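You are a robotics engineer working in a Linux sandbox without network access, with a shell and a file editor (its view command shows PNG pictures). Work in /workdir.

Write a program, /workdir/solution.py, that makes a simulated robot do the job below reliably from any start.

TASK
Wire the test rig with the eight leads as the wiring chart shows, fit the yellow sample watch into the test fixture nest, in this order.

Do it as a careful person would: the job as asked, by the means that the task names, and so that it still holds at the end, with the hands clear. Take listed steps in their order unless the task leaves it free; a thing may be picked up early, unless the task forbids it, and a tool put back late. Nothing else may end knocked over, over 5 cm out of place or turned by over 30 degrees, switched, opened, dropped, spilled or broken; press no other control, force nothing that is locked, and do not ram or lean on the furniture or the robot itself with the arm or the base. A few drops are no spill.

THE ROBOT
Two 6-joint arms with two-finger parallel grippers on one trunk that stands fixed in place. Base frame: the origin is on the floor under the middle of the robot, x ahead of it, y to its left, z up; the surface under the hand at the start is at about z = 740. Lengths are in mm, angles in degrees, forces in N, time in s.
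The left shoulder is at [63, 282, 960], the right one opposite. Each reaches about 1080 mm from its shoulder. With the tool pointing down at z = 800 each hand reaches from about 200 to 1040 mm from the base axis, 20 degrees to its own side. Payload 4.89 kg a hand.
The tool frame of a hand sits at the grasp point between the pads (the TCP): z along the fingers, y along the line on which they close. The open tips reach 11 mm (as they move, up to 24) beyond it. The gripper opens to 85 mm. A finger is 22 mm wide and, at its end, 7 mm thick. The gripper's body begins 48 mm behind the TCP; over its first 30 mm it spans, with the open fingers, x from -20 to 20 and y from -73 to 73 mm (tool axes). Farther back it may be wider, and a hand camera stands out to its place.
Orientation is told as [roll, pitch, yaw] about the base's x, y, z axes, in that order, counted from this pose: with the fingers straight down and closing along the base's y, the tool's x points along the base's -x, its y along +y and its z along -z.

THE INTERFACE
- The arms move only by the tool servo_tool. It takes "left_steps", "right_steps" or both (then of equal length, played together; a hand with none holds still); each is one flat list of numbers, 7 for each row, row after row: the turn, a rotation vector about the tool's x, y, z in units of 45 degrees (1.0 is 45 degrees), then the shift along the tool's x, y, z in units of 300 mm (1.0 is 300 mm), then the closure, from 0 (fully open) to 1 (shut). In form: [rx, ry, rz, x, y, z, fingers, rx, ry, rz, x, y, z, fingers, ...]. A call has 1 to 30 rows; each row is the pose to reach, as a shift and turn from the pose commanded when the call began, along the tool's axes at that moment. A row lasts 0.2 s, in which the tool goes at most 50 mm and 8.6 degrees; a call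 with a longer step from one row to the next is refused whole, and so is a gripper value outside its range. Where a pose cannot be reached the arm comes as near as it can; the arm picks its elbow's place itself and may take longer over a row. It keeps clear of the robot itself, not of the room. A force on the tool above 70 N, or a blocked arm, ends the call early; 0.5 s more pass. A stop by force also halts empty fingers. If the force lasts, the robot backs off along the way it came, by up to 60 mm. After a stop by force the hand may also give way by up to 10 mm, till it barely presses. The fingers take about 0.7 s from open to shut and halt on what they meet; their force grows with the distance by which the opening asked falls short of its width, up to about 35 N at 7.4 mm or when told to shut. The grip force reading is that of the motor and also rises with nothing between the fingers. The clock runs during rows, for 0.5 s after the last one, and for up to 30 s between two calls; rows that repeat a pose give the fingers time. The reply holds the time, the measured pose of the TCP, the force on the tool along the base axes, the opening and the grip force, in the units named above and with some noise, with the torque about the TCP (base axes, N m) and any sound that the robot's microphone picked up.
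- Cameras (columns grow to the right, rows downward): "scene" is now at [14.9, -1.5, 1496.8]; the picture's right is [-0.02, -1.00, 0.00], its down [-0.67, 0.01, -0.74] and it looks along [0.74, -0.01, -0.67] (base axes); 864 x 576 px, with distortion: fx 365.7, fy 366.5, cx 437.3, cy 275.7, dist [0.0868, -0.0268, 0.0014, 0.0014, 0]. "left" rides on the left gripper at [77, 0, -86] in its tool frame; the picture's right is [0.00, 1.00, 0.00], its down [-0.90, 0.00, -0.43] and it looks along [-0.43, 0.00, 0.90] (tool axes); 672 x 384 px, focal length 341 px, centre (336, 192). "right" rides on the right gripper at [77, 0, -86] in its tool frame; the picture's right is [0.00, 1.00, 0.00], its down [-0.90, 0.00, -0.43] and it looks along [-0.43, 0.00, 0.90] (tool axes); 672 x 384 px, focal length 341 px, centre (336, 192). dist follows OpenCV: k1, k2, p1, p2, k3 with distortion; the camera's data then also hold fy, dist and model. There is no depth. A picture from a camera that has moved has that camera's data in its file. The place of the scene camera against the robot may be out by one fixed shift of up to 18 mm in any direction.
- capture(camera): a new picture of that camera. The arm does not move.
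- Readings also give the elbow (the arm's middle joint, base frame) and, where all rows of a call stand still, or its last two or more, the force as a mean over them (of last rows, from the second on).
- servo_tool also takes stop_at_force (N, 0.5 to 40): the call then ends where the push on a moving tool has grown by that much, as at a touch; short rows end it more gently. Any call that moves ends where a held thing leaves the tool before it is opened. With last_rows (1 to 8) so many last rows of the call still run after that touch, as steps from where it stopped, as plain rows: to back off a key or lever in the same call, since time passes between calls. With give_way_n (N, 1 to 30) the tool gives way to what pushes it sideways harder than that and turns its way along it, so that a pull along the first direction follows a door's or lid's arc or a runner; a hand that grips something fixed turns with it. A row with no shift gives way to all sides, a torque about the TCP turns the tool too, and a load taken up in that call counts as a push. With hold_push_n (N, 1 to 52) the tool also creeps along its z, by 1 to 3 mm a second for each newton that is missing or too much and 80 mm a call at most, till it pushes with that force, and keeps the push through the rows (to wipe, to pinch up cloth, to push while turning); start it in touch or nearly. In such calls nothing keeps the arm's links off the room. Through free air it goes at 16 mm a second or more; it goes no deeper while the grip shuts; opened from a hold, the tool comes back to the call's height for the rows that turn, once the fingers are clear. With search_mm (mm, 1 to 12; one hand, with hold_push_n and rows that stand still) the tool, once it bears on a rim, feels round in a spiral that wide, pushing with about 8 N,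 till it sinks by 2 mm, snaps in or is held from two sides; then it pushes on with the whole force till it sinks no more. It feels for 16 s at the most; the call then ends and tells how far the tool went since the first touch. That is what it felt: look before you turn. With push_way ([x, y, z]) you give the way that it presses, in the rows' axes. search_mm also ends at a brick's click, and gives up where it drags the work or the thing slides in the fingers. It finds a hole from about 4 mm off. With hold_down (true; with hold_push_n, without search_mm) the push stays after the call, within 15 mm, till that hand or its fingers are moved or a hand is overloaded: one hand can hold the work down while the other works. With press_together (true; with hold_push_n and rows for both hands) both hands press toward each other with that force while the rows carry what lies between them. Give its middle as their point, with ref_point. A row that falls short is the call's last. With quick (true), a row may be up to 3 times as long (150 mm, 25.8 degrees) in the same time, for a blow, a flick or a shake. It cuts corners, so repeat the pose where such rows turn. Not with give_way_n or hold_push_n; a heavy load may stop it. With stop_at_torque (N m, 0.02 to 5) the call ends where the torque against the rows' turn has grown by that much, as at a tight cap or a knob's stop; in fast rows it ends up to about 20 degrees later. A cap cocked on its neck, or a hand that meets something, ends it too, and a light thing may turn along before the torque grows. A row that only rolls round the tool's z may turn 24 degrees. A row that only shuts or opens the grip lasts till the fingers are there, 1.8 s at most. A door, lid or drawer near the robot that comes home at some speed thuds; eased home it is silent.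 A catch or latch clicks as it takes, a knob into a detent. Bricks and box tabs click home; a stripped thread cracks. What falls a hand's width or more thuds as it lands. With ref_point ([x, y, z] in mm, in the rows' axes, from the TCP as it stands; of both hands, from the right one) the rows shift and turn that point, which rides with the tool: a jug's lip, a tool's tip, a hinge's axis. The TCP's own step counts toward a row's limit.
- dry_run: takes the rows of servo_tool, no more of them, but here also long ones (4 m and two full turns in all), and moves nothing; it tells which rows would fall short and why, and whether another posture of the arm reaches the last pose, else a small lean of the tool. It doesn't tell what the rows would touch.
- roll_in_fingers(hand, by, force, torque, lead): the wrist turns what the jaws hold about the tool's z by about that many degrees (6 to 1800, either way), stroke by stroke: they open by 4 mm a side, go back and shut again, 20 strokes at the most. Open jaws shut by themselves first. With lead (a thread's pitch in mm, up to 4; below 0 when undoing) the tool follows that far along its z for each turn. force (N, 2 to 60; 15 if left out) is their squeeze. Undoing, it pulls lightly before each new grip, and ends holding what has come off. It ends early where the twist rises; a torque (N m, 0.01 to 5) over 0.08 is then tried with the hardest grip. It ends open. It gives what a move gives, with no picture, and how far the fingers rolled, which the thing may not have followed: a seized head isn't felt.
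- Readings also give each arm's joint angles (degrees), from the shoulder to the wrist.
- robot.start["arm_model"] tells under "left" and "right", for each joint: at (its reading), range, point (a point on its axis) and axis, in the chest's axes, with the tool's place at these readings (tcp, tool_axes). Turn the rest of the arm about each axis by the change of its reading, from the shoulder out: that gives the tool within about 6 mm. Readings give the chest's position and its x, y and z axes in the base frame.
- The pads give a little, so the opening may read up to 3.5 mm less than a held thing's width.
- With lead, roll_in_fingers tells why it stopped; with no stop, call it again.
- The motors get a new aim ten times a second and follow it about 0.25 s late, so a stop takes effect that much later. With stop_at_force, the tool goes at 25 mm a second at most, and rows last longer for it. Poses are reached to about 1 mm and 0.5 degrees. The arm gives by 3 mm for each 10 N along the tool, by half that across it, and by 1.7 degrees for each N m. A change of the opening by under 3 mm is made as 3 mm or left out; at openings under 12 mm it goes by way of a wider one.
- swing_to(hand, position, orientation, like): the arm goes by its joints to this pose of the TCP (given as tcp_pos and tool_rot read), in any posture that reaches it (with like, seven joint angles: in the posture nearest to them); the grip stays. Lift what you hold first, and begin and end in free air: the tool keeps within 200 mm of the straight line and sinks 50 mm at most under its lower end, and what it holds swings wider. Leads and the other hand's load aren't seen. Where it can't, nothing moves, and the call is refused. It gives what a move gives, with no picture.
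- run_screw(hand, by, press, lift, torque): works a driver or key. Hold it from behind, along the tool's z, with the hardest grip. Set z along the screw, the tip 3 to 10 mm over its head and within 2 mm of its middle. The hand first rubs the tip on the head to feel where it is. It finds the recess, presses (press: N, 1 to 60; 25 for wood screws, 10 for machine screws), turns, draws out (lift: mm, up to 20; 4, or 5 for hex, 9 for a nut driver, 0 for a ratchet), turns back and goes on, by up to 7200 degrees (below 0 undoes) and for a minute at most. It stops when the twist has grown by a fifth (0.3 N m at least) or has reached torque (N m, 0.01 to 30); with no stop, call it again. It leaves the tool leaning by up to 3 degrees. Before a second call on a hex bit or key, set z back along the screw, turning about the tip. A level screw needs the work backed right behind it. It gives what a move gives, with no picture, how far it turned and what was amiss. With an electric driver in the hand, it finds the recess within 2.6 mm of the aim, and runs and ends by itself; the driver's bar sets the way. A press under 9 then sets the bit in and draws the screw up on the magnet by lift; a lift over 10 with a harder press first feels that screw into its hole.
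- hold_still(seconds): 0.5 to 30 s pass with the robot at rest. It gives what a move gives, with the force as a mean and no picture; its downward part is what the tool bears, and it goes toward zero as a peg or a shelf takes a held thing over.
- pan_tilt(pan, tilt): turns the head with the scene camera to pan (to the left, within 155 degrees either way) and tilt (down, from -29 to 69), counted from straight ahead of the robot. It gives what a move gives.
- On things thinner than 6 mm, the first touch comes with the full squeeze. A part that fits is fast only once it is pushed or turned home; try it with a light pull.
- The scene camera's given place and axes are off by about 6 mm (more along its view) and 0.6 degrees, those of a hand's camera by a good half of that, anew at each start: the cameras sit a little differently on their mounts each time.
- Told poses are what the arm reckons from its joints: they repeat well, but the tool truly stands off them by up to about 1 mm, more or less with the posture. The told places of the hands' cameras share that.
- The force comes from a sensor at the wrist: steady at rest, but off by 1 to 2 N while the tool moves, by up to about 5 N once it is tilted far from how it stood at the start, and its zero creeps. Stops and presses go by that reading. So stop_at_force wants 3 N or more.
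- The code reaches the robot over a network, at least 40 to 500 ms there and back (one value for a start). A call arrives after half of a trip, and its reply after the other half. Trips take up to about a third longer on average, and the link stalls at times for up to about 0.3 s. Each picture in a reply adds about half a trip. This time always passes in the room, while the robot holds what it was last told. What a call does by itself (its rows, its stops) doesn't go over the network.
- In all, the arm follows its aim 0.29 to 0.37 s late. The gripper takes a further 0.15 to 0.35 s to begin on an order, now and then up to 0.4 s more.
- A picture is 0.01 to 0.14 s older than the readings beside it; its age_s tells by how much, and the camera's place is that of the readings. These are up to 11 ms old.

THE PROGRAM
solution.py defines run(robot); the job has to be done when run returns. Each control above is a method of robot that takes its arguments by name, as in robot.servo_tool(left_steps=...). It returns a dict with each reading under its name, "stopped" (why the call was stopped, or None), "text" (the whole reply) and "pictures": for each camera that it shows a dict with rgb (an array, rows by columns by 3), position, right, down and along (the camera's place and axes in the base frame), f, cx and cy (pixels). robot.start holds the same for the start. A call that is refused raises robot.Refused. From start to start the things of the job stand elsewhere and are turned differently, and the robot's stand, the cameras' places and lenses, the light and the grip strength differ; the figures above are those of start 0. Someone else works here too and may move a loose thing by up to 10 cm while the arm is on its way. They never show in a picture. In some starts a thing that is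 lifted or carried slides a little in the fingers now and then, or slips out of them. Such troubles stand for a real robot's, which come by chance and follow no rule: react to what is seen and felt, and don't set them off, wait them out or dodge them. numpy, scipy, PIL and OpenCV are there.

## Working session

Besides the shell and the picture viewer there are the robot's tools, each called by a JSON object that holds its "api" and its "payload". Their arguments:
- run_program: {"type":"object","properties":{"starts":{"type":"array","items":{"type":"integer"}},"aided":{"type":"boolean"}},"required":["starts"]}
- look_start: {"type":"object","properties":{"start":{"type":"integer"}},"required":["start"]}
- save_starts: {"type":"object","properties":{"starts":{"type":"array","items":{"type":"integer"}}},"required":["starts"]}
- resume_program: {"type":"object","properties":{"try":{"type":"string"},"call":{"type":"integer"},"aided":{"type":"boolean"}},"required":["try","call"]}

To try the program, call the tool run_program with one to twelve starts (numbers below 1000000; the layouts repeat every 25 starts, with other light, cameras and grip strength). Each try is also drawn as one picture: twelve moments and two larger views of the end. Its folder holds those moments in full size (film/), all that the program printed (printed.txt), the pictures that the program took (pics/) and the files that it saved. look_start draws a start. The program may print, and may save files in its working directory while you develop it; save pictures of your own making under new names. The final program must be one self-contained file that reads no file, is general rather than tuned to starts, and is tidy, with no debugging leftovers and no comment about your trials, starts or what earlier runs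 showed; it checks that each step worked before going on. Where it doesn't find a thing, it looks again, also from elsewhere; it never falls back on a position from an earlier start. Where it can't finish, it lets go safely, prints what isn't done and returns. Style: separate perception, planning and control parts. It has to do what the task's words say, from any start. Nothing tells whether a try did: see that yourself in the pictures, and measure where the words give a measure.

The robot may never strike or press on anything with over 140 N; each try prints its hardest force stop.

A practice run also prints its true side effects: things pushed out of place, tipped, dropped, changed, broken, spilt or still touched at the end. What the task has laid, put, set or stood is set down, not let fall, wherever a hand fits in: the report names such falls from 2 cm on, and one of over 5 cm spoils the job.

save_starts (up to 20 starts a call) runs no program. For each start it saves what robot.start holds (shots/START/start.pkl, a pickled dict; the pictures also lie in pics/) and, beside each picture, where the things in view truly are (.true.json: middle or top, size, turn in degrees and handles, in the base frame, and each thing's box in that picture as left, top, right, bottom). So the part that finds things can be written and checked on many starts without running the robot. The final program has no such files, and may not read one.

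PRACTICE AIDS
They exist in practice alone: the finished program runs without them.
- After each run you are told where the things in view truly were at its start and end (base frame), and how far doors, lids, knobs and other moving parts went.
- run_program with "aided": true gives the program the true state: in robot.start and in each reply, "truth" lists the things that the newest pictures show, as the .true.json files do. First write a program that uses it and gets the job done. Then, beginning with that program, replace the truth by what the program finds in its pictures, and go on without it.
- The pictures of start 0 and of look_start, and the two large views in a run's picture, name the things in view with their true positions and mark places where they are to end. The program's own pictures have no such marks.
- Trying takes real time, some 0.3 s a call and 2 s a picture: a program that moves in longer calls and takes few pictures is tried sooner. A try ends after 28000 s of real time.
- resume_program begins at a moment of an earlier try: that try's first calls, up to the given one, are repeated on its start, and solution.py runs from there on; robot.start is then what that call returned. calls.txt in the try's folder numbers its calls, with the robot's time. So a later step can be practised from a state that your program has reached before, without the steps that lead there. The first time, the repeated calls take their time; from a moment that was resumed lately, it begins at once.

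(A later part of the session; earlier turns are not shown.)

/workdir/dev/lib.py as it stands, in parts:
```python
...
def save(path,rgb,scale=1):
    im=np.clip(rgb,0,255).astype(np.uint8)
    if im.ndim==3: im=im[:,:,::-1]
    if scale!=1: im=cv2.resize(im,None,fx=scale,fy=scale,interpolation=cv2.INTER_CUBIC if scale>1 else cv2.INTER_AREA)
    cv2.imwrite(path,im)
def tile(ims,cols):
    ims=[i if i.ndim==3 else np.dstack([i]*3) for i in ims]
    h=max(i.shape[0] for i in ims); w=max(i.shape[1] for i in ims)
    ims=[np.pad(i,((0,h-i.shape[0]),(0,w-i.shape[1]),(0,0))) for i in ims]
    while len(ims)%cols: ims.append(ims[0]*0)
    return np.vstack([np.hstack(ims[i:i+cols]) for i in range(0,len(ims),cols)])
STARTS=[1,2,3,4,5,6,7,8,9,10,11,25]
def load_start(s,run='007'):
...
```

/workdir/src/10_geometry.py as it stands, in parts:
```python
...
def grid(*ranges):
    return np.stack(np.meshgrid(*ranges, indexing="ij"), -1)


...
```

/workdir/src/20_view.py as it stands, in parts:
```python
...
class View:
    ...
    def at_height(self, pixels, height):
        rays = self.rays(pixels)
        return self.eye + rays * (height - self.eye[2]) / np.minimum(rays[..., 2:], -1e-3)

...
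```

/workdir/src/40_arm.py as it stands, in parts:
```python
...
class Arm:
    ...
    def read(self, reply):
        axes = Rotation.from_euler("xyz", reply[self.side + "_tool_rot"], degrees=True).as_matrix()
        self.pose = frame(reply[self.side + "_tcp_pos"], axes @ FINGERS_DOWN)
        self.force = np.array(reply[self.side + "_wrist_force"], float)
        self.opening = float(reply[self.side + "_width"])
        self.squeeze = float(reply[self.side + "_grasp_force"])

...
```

View /workdir/tmp/m.png

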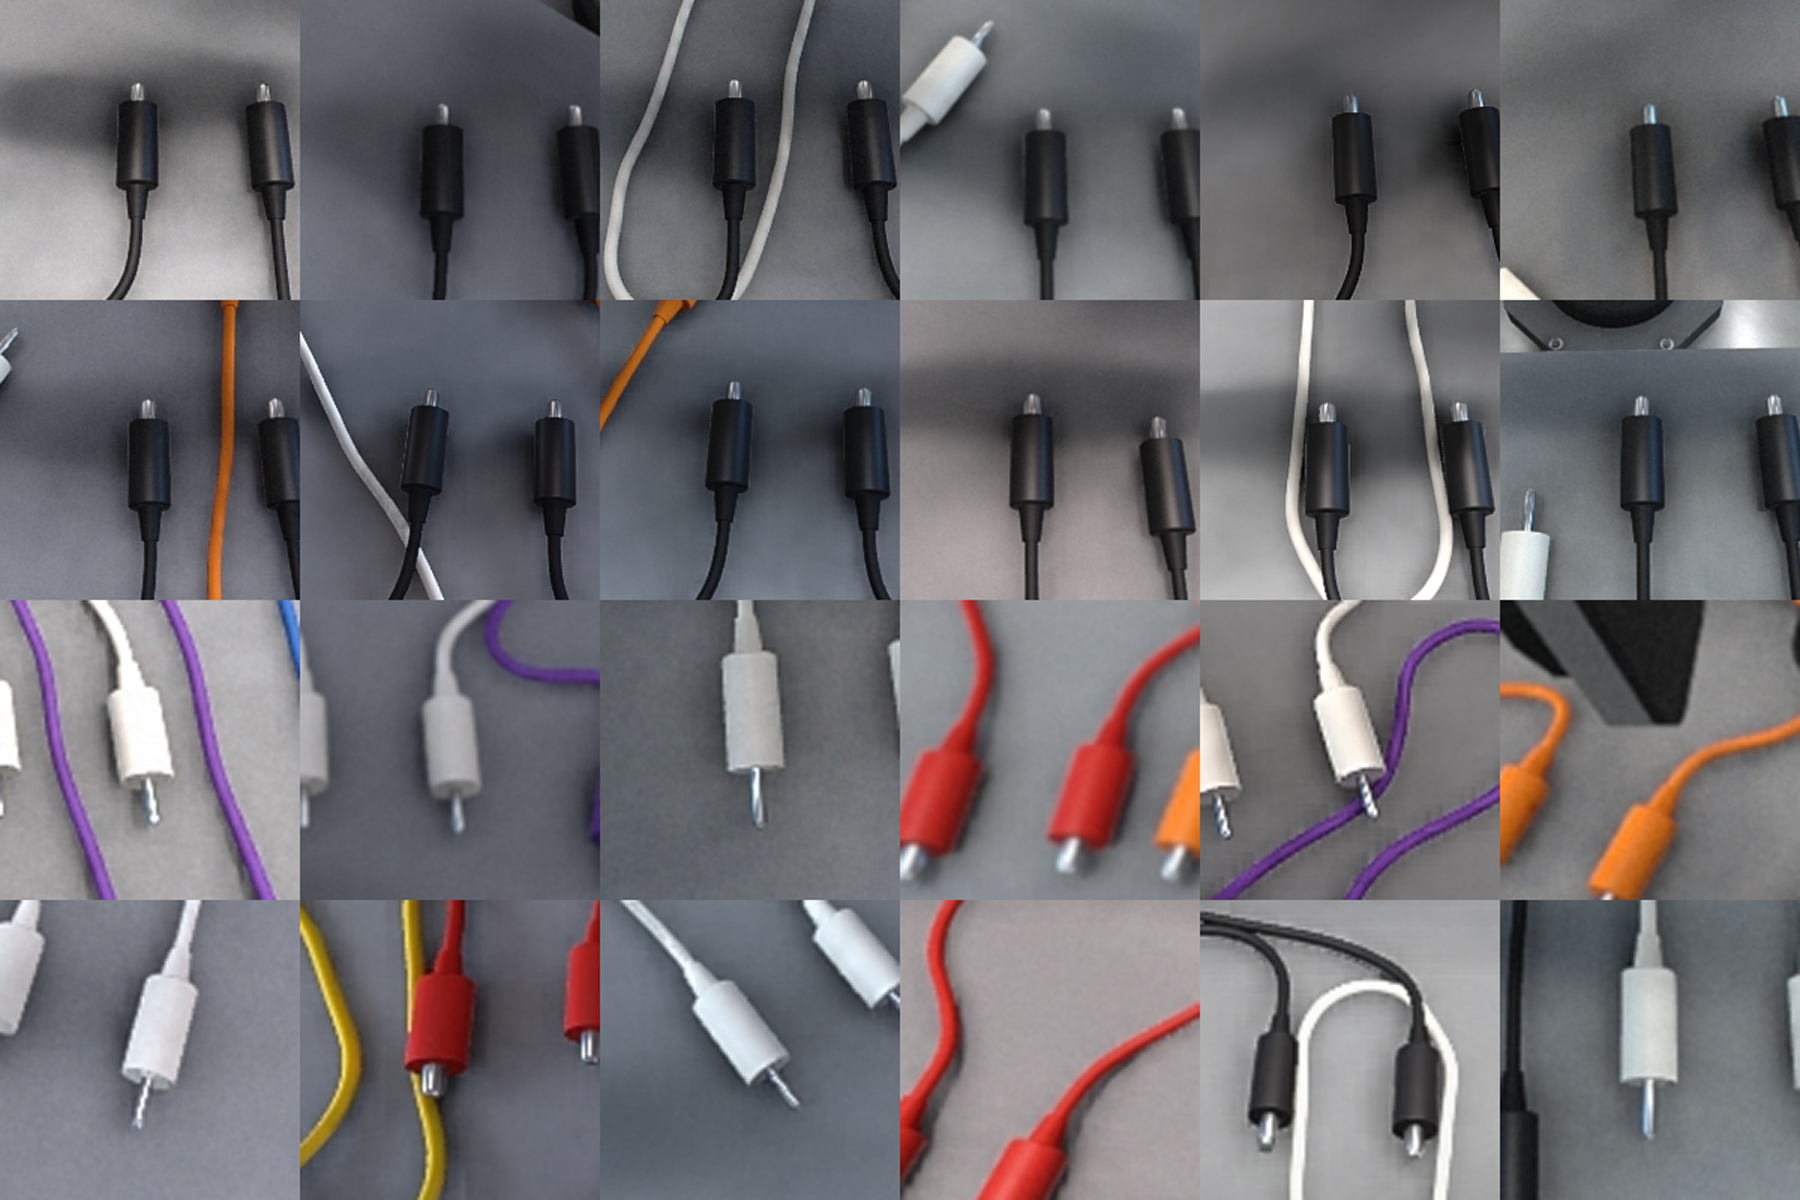

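```bash
cd /workdir; ls runs/004_start0/pics/*.png | tr '\n' ' '; python3 - <<'E'
exec(open('/workdir/dev/lib.py').read())
fs=sorted(glob.glob('runs/004_start0/pics/*_left.png'))[1:]
ims=[cv2.imread(f)[::-1,::-1,::-1][0:220,226:446] for f in fs]
save('tmp/m.png',tile(ims,5),1.7)
E
```

```text
runs/004_start0/pics/000_left.png runs/004_start0/pics/000_right.png runs/004_start0/pics/000_scene.png runs/004_start0/pics/003_left.png runs/004_start0/pics/008_left.png runs/004_start0/pics/015_left.png runs/004_start0/pics/019_left.png runs/004_start0/pics/021_left.png runs/004_start0/pics/041_left.png runs/004_start0/pics/046_left.png runs/004_start0/pics/047_left.png runs/004_start0/pics/052_left.png runs/004_start0/pics/059_left.png runs/004_start0/pics/063_left.png runs/004_start0/pics/065_left.png runs/004_start0/pics/068_left.png runs/004_start0/pics/073_left.png runs/004_start0/pics/075_left.png 
```

View /workdir/tmp/m.png

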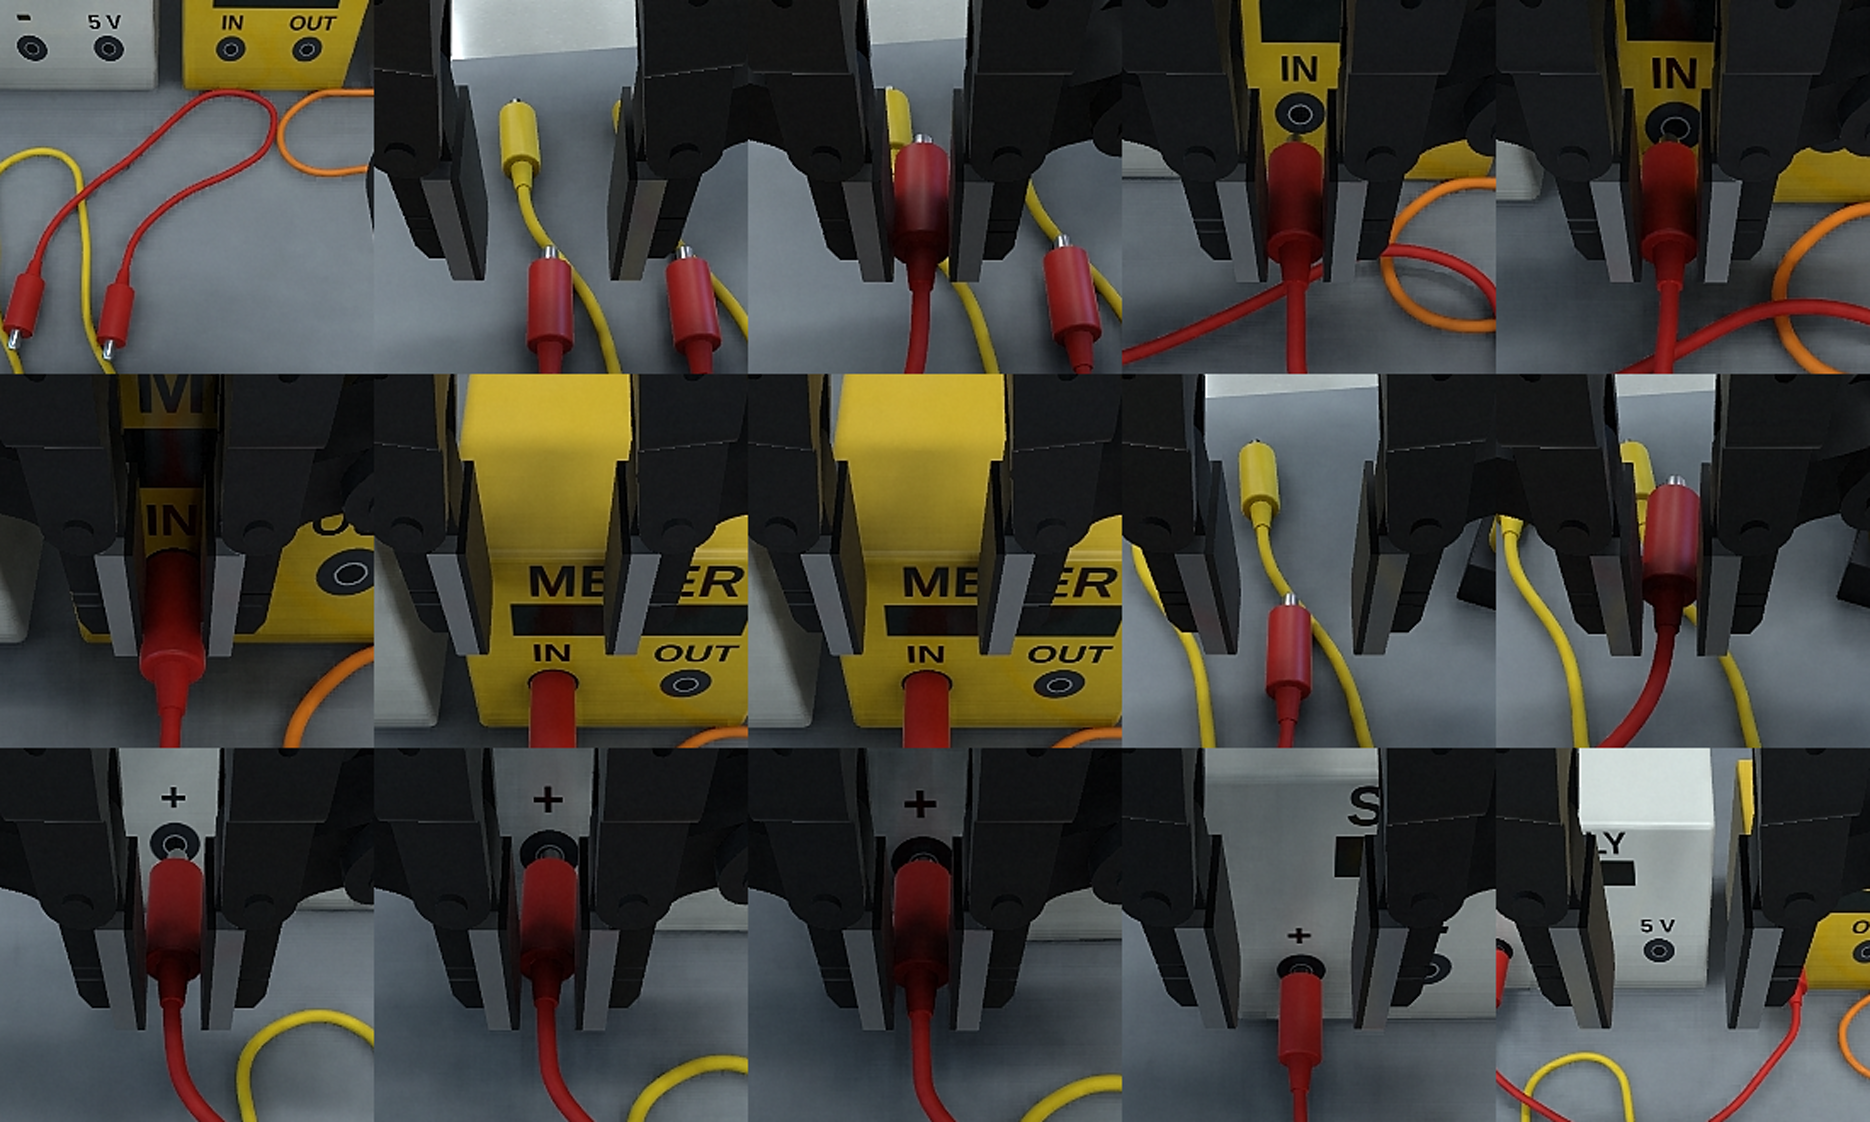

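```bash
cd /workdir; cat > dev/t2.py <<'E'
exec(open('/workdir/dev/lib.py').read())
import matplotlib; matplotlib.use('Agg'); import matplotlib.pyplot as plt
fig,ax=plt.subplots(4,6,figsize=(20,12)); ax=ax.ravel(); k=0
for s in STARTS:
    D=load_start(s)
    for side in ('left','right'):
        P=[]
        for v in D[side]['over']:
            px=np.stack(np.meshgrid(np.arange(672),np.arange(384)),-1)
            w=v.at_height(px,740); m=(w[...,0]>630)&(w[...,0]<885)&(abs(w[...,1])<520)&(v.clear>.5)
            t=np.median(v.rgb[m],0)
            n=cv2.GaussianBlur(v.rgb,(0,0),0.7)/t
            P.append(n[m])
        n=np.concatenate(P)
        a=n[:,0]-(n[:,1]+n[:,2])/2; b=(n[:,1]-n[:,2])*.866
        hue=np.degrees(np.arctan2(b,a)); sat=np.hypot(a,b)/np.maximum(n.max(1),.3)
        ax[k].hist2d(hue,sat,bins=[180,50],range=[[-180,180],[0,1]],norm=matplotlib.colors.LogNorm(1,300)); ax[k].set_title(f'{s} {side} {t.round()}'); ax[k].set_xticks(range(-180,181,30)); ax[k].tick_params(labelsize=7); ax[k].grid(alpha=.3); k+=1
plt.tight_layout(); plt.savefig('tmp/m.png',dpi=90)
E
python3 dev/t2.py
```

```text
Traceback (most recent call last):
  File "/workdir/dev/t2.py", line 2, in <module>
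    import matplotlib; matplotlib.use('Agg'); import matplotlib.pyplot as plt
    ^^^^^^^^^^^^^^^^^
ModuleNotFoundError: No module named 'matplotlib'
```

View /workdir/tmp/m.png

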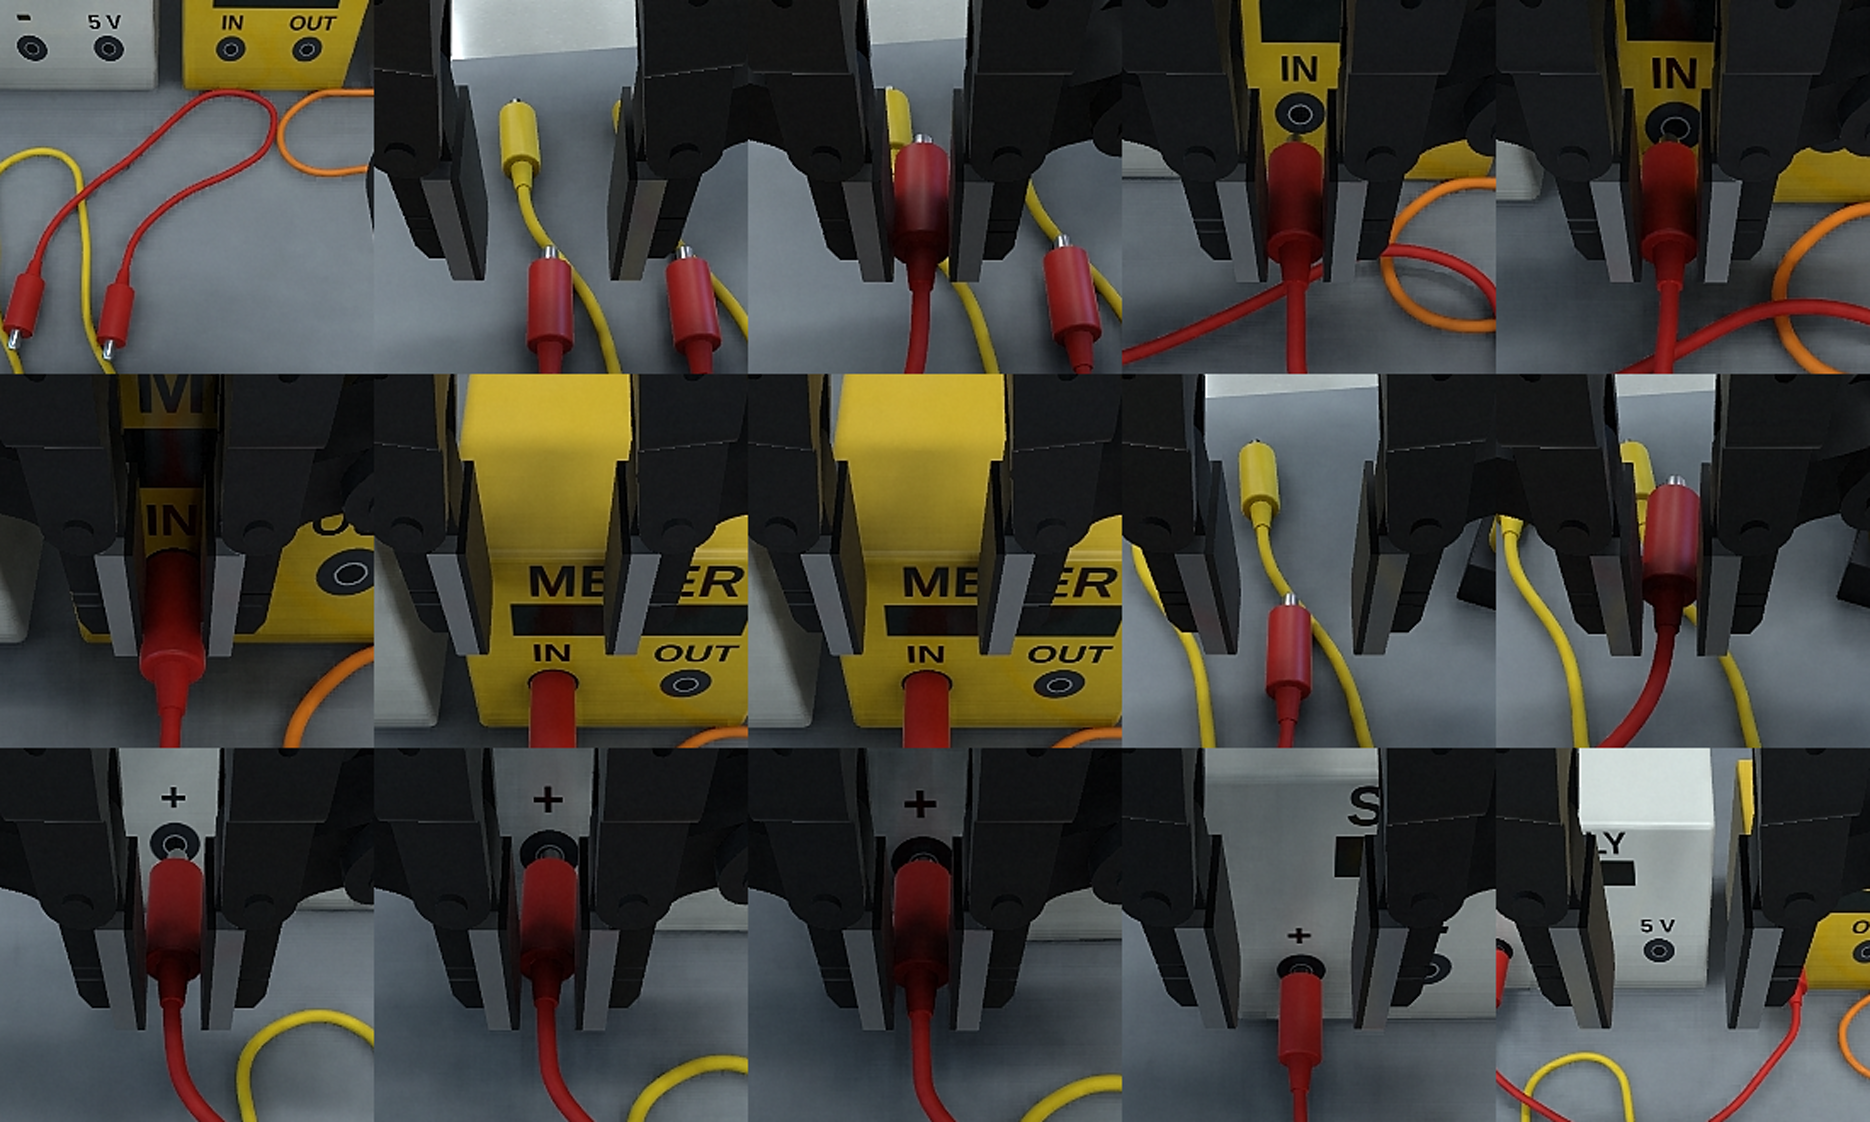

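```bash
cd /workdir; cat > dev/t2.py <<'E'
exec(open('/workdir/dev/lib.py').read())
for s in STARTS:
    D=load_start(s)
    for side in ('left','right'):
        P=[]
        for v in D[side]['over']:
            px=np.stack(np.meshgrid(np.arange(672),np.arange(384)),-1)
            w=v.at_height(px,740); m=(w[...,0]>630)&(w[...,0]<860)&(abs(w[...,1])<520)&(v.clear>.5)
            t=np.median(v.rgb[m],0)
            n=cv2.GaussianBlur(v.rgb,(0,0),0.7)/t
            a=n[...,0]-(n[...,1]+n[...,2])/2; b=(n[...,1]-n[...,2])*.866
            sat=np.hypot(a,b)/np.maximum(n.max(2),.3)
            core=cv2.erode((sat>.2).astype(np.uint8),np.ones((7,7)))>0
            P.append(np.c_[np.degrees(np.arctan2(b,a))[m&core],sat[m&core],n.max(2)[m&core]])
        P=np.concatenate(P); out=f'{s:2d} {side[0]} {t.mean():3.0f} '
        for nm,lo,hi in (('r',-25,12),('o',12,38),('y',38,80),('g',80,180),('b',-180,-115),('p',-115,-40)):
            q=P[(P[:,0]>lo)&(P[:,0]<hi)]
            out+=f'|{nm} '+(f'{np.median(q[:,0]):4.0f}±{q[:,0].std():2.0f} {np.median(q[:,1]):.2f} {np.median(q[:,2]):.1f}' if len(q)>150 else ' '*16)
        print(out)
E
python3 dev/t2.py
```

```text
 1 l 156 |r    2± 1 0.74 1.2|o   26± 3 0.65 1.4|y   53± 5 0.64 1.5|g                 |b -143± 2 0.57 1.3|p  -89± 1 0.43 1.2
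 1 r 160 |r    3± 1 0.72 1.5|o   28± 2 0.63 1.6|y   56± 7 0.69 1.6|g  131± 1 0.46 0.9|b -142± 1 0.59 1.1|p  -86± 4 0.47 0.9
 2 l 124 |r    1± 1 0.78 1.4|o   25± 1 0.71 1.7|y   48± 1 0.75 1.5|g                 |b -144± 3 0.62 1.4|p  -85± 2 0.52 1.2
 2 r 121 |r    2± 1 0.82 1.4|o   25± 2 0.75 1.7|y                 |g  135± 6 0.50 1.1|b -143± 3 0.64 1.2|p  -85± 2 0.53 1.1
 3 l 129 |r    2± 2 0.77 1.4|o   25± 1 0.68 1.6|y   49± 1 0.74 1.6|g                 |b -144± 1 0.64 1.4|p  -87± 2 0.48 1.2
 3 r 133 |r    2± 1 0.81 1.3|o   25± 1 0.71 1.7|y                 |g  131± 3 0.48 1.1|b -143± 2 0.61 1.2|p  -85± 2 0.48 1.1
 4 l 138 |r    2± 1 0.76 1.4|o   26± 1 0.71 1.6|y   49± 1 0.74 1.6|g                 |b -144± 2 0.63 1.3|p  -88± 3 0.48 1.2
 4 r 150 |r    2± 1 0.80 1.4|o   26± 1 0.72 1.7|y                 |g  135± 4 0.46 1.0|b -144± 1 0.62 1.3|p  -86± 3 0.49 1.0
 5 l 126 |r    2± 0 0.80 1.5|o   26± 2 0.72 1.8|y   49± 1 0.77 1.6|g                 |b -145± 1 0.64 1.6|p  -88± 2 0.49 1.4
 5 r 118 |r    2± 0 0.77 1.5|o   25± 1 0.72 1.8|y                 |g  132± 2 0.53 1.1|b -144± 1 0.65 1.4|p  -86± 3 0.52 1.2
 6 l 130 |r    1± 1 0.77 1.3|o   26± 1 0.74 1.8|y   49± 1 0.76 1.7|g                 |b -146± 3 0.59 1.6|p  -85± 1 0.46 1.4
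 6 r 136 |r    2± 1 0.80 1.3|o   26± 1 0.72 1.7|y                 |g  131± 2 0.49 1.1|b -144± 2 0.61 1.4|p  -86± 2 0.49 1.1
 7 l 129 |r    1± 0 0.78 1.4|o   25± 1 0.69 1.6|y   49± 1 0.74 1.6|g                 |b -146± 2 0.63 1.4|p  -91± 2 0.43 1.4
 7 r 131 |r    2± 0 0.79 1.4|o   25± 1 0.71 1.6|y                 |g  136± 4 0.48 1.2|b -145± 3 0.63 1.4|p  -87± 3 0.47 1.3
 8 l 108 |r    2± 1 0.81 1.5|o   26± 3 0.74 1.9|y   47± 2 0.77 1.7|g                 |b -146± 2 0.66 1.7|p  -86± 2 0.52 1.4
 8 r 121 |r    1± 1 0.81 1.4|o   24± 2 0.74 1.7|y   47± 2 0.77 1.7|g  136± 4 0.51 1.4|b -145± 3 0.65 1.4|p  -83± 4 0.51 1.1
 9 l 111 |r    2± 0 0.81 1.5|o   25± 2 0.75 1.8|y   48± 1 0.77 1.6|g                 |b -146± 2 0.65 1.5|p  -86± 2 0.49 1.4
 9 r 129 |r    2± 1 0.78 1.3|o   25± 1 0.72 1.7|y                 |g  133± 3 0.51 1.2|b -145± 3 0.64 1.4|p  -86± 2 0.51 1.2
10 l 164 |r    2± 0 0.75 1.3|o   26± 2 0.67 1.4|y   50± 2 0.69 1.4|g                 |b -143± 1 0.60 1.3|p  -91± 2 0.44 1.2
10 r 189 |r    3± 0 0.75 1.3|o   29± 2 0.57 1.4|y                 |g  131± 3 0.45 1.1|b -143± 2 0.58 1.2|p  -86± 3 0.45 1.2
11 l 173 |r    3± 1 0.73 1.4|o   26± 3 0.65 1.3|y   51± 4 0.69 1.4|g                 |b -143± 2 0.56 1.3|p  -89± 1 0.43 1.2
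11 r 185 |r    3± 1 0.76 1.4|o   28± 2 0.60 1.4|y                 |g  131± 3 0.44 1.0|b -143± 1 0.58 1.1|p  -87± 2 0.45 0.9
25 l 149 |r    2± 1 0.76 1.3|o   26± 2 0.72 1.7|y   49± 1 0.72 1.6|g                 |b -144± 1 0.62 1.3|p  -88± 3 0.49 1.2
25 r 148 |r    2± 2 0.83 1.1|o   26± 1 0.73 1.7|y                 |g  133± 3 0.49 1.1|b -143± 1 0.63 1.2|p  -85± 2 0.49 1.2
```

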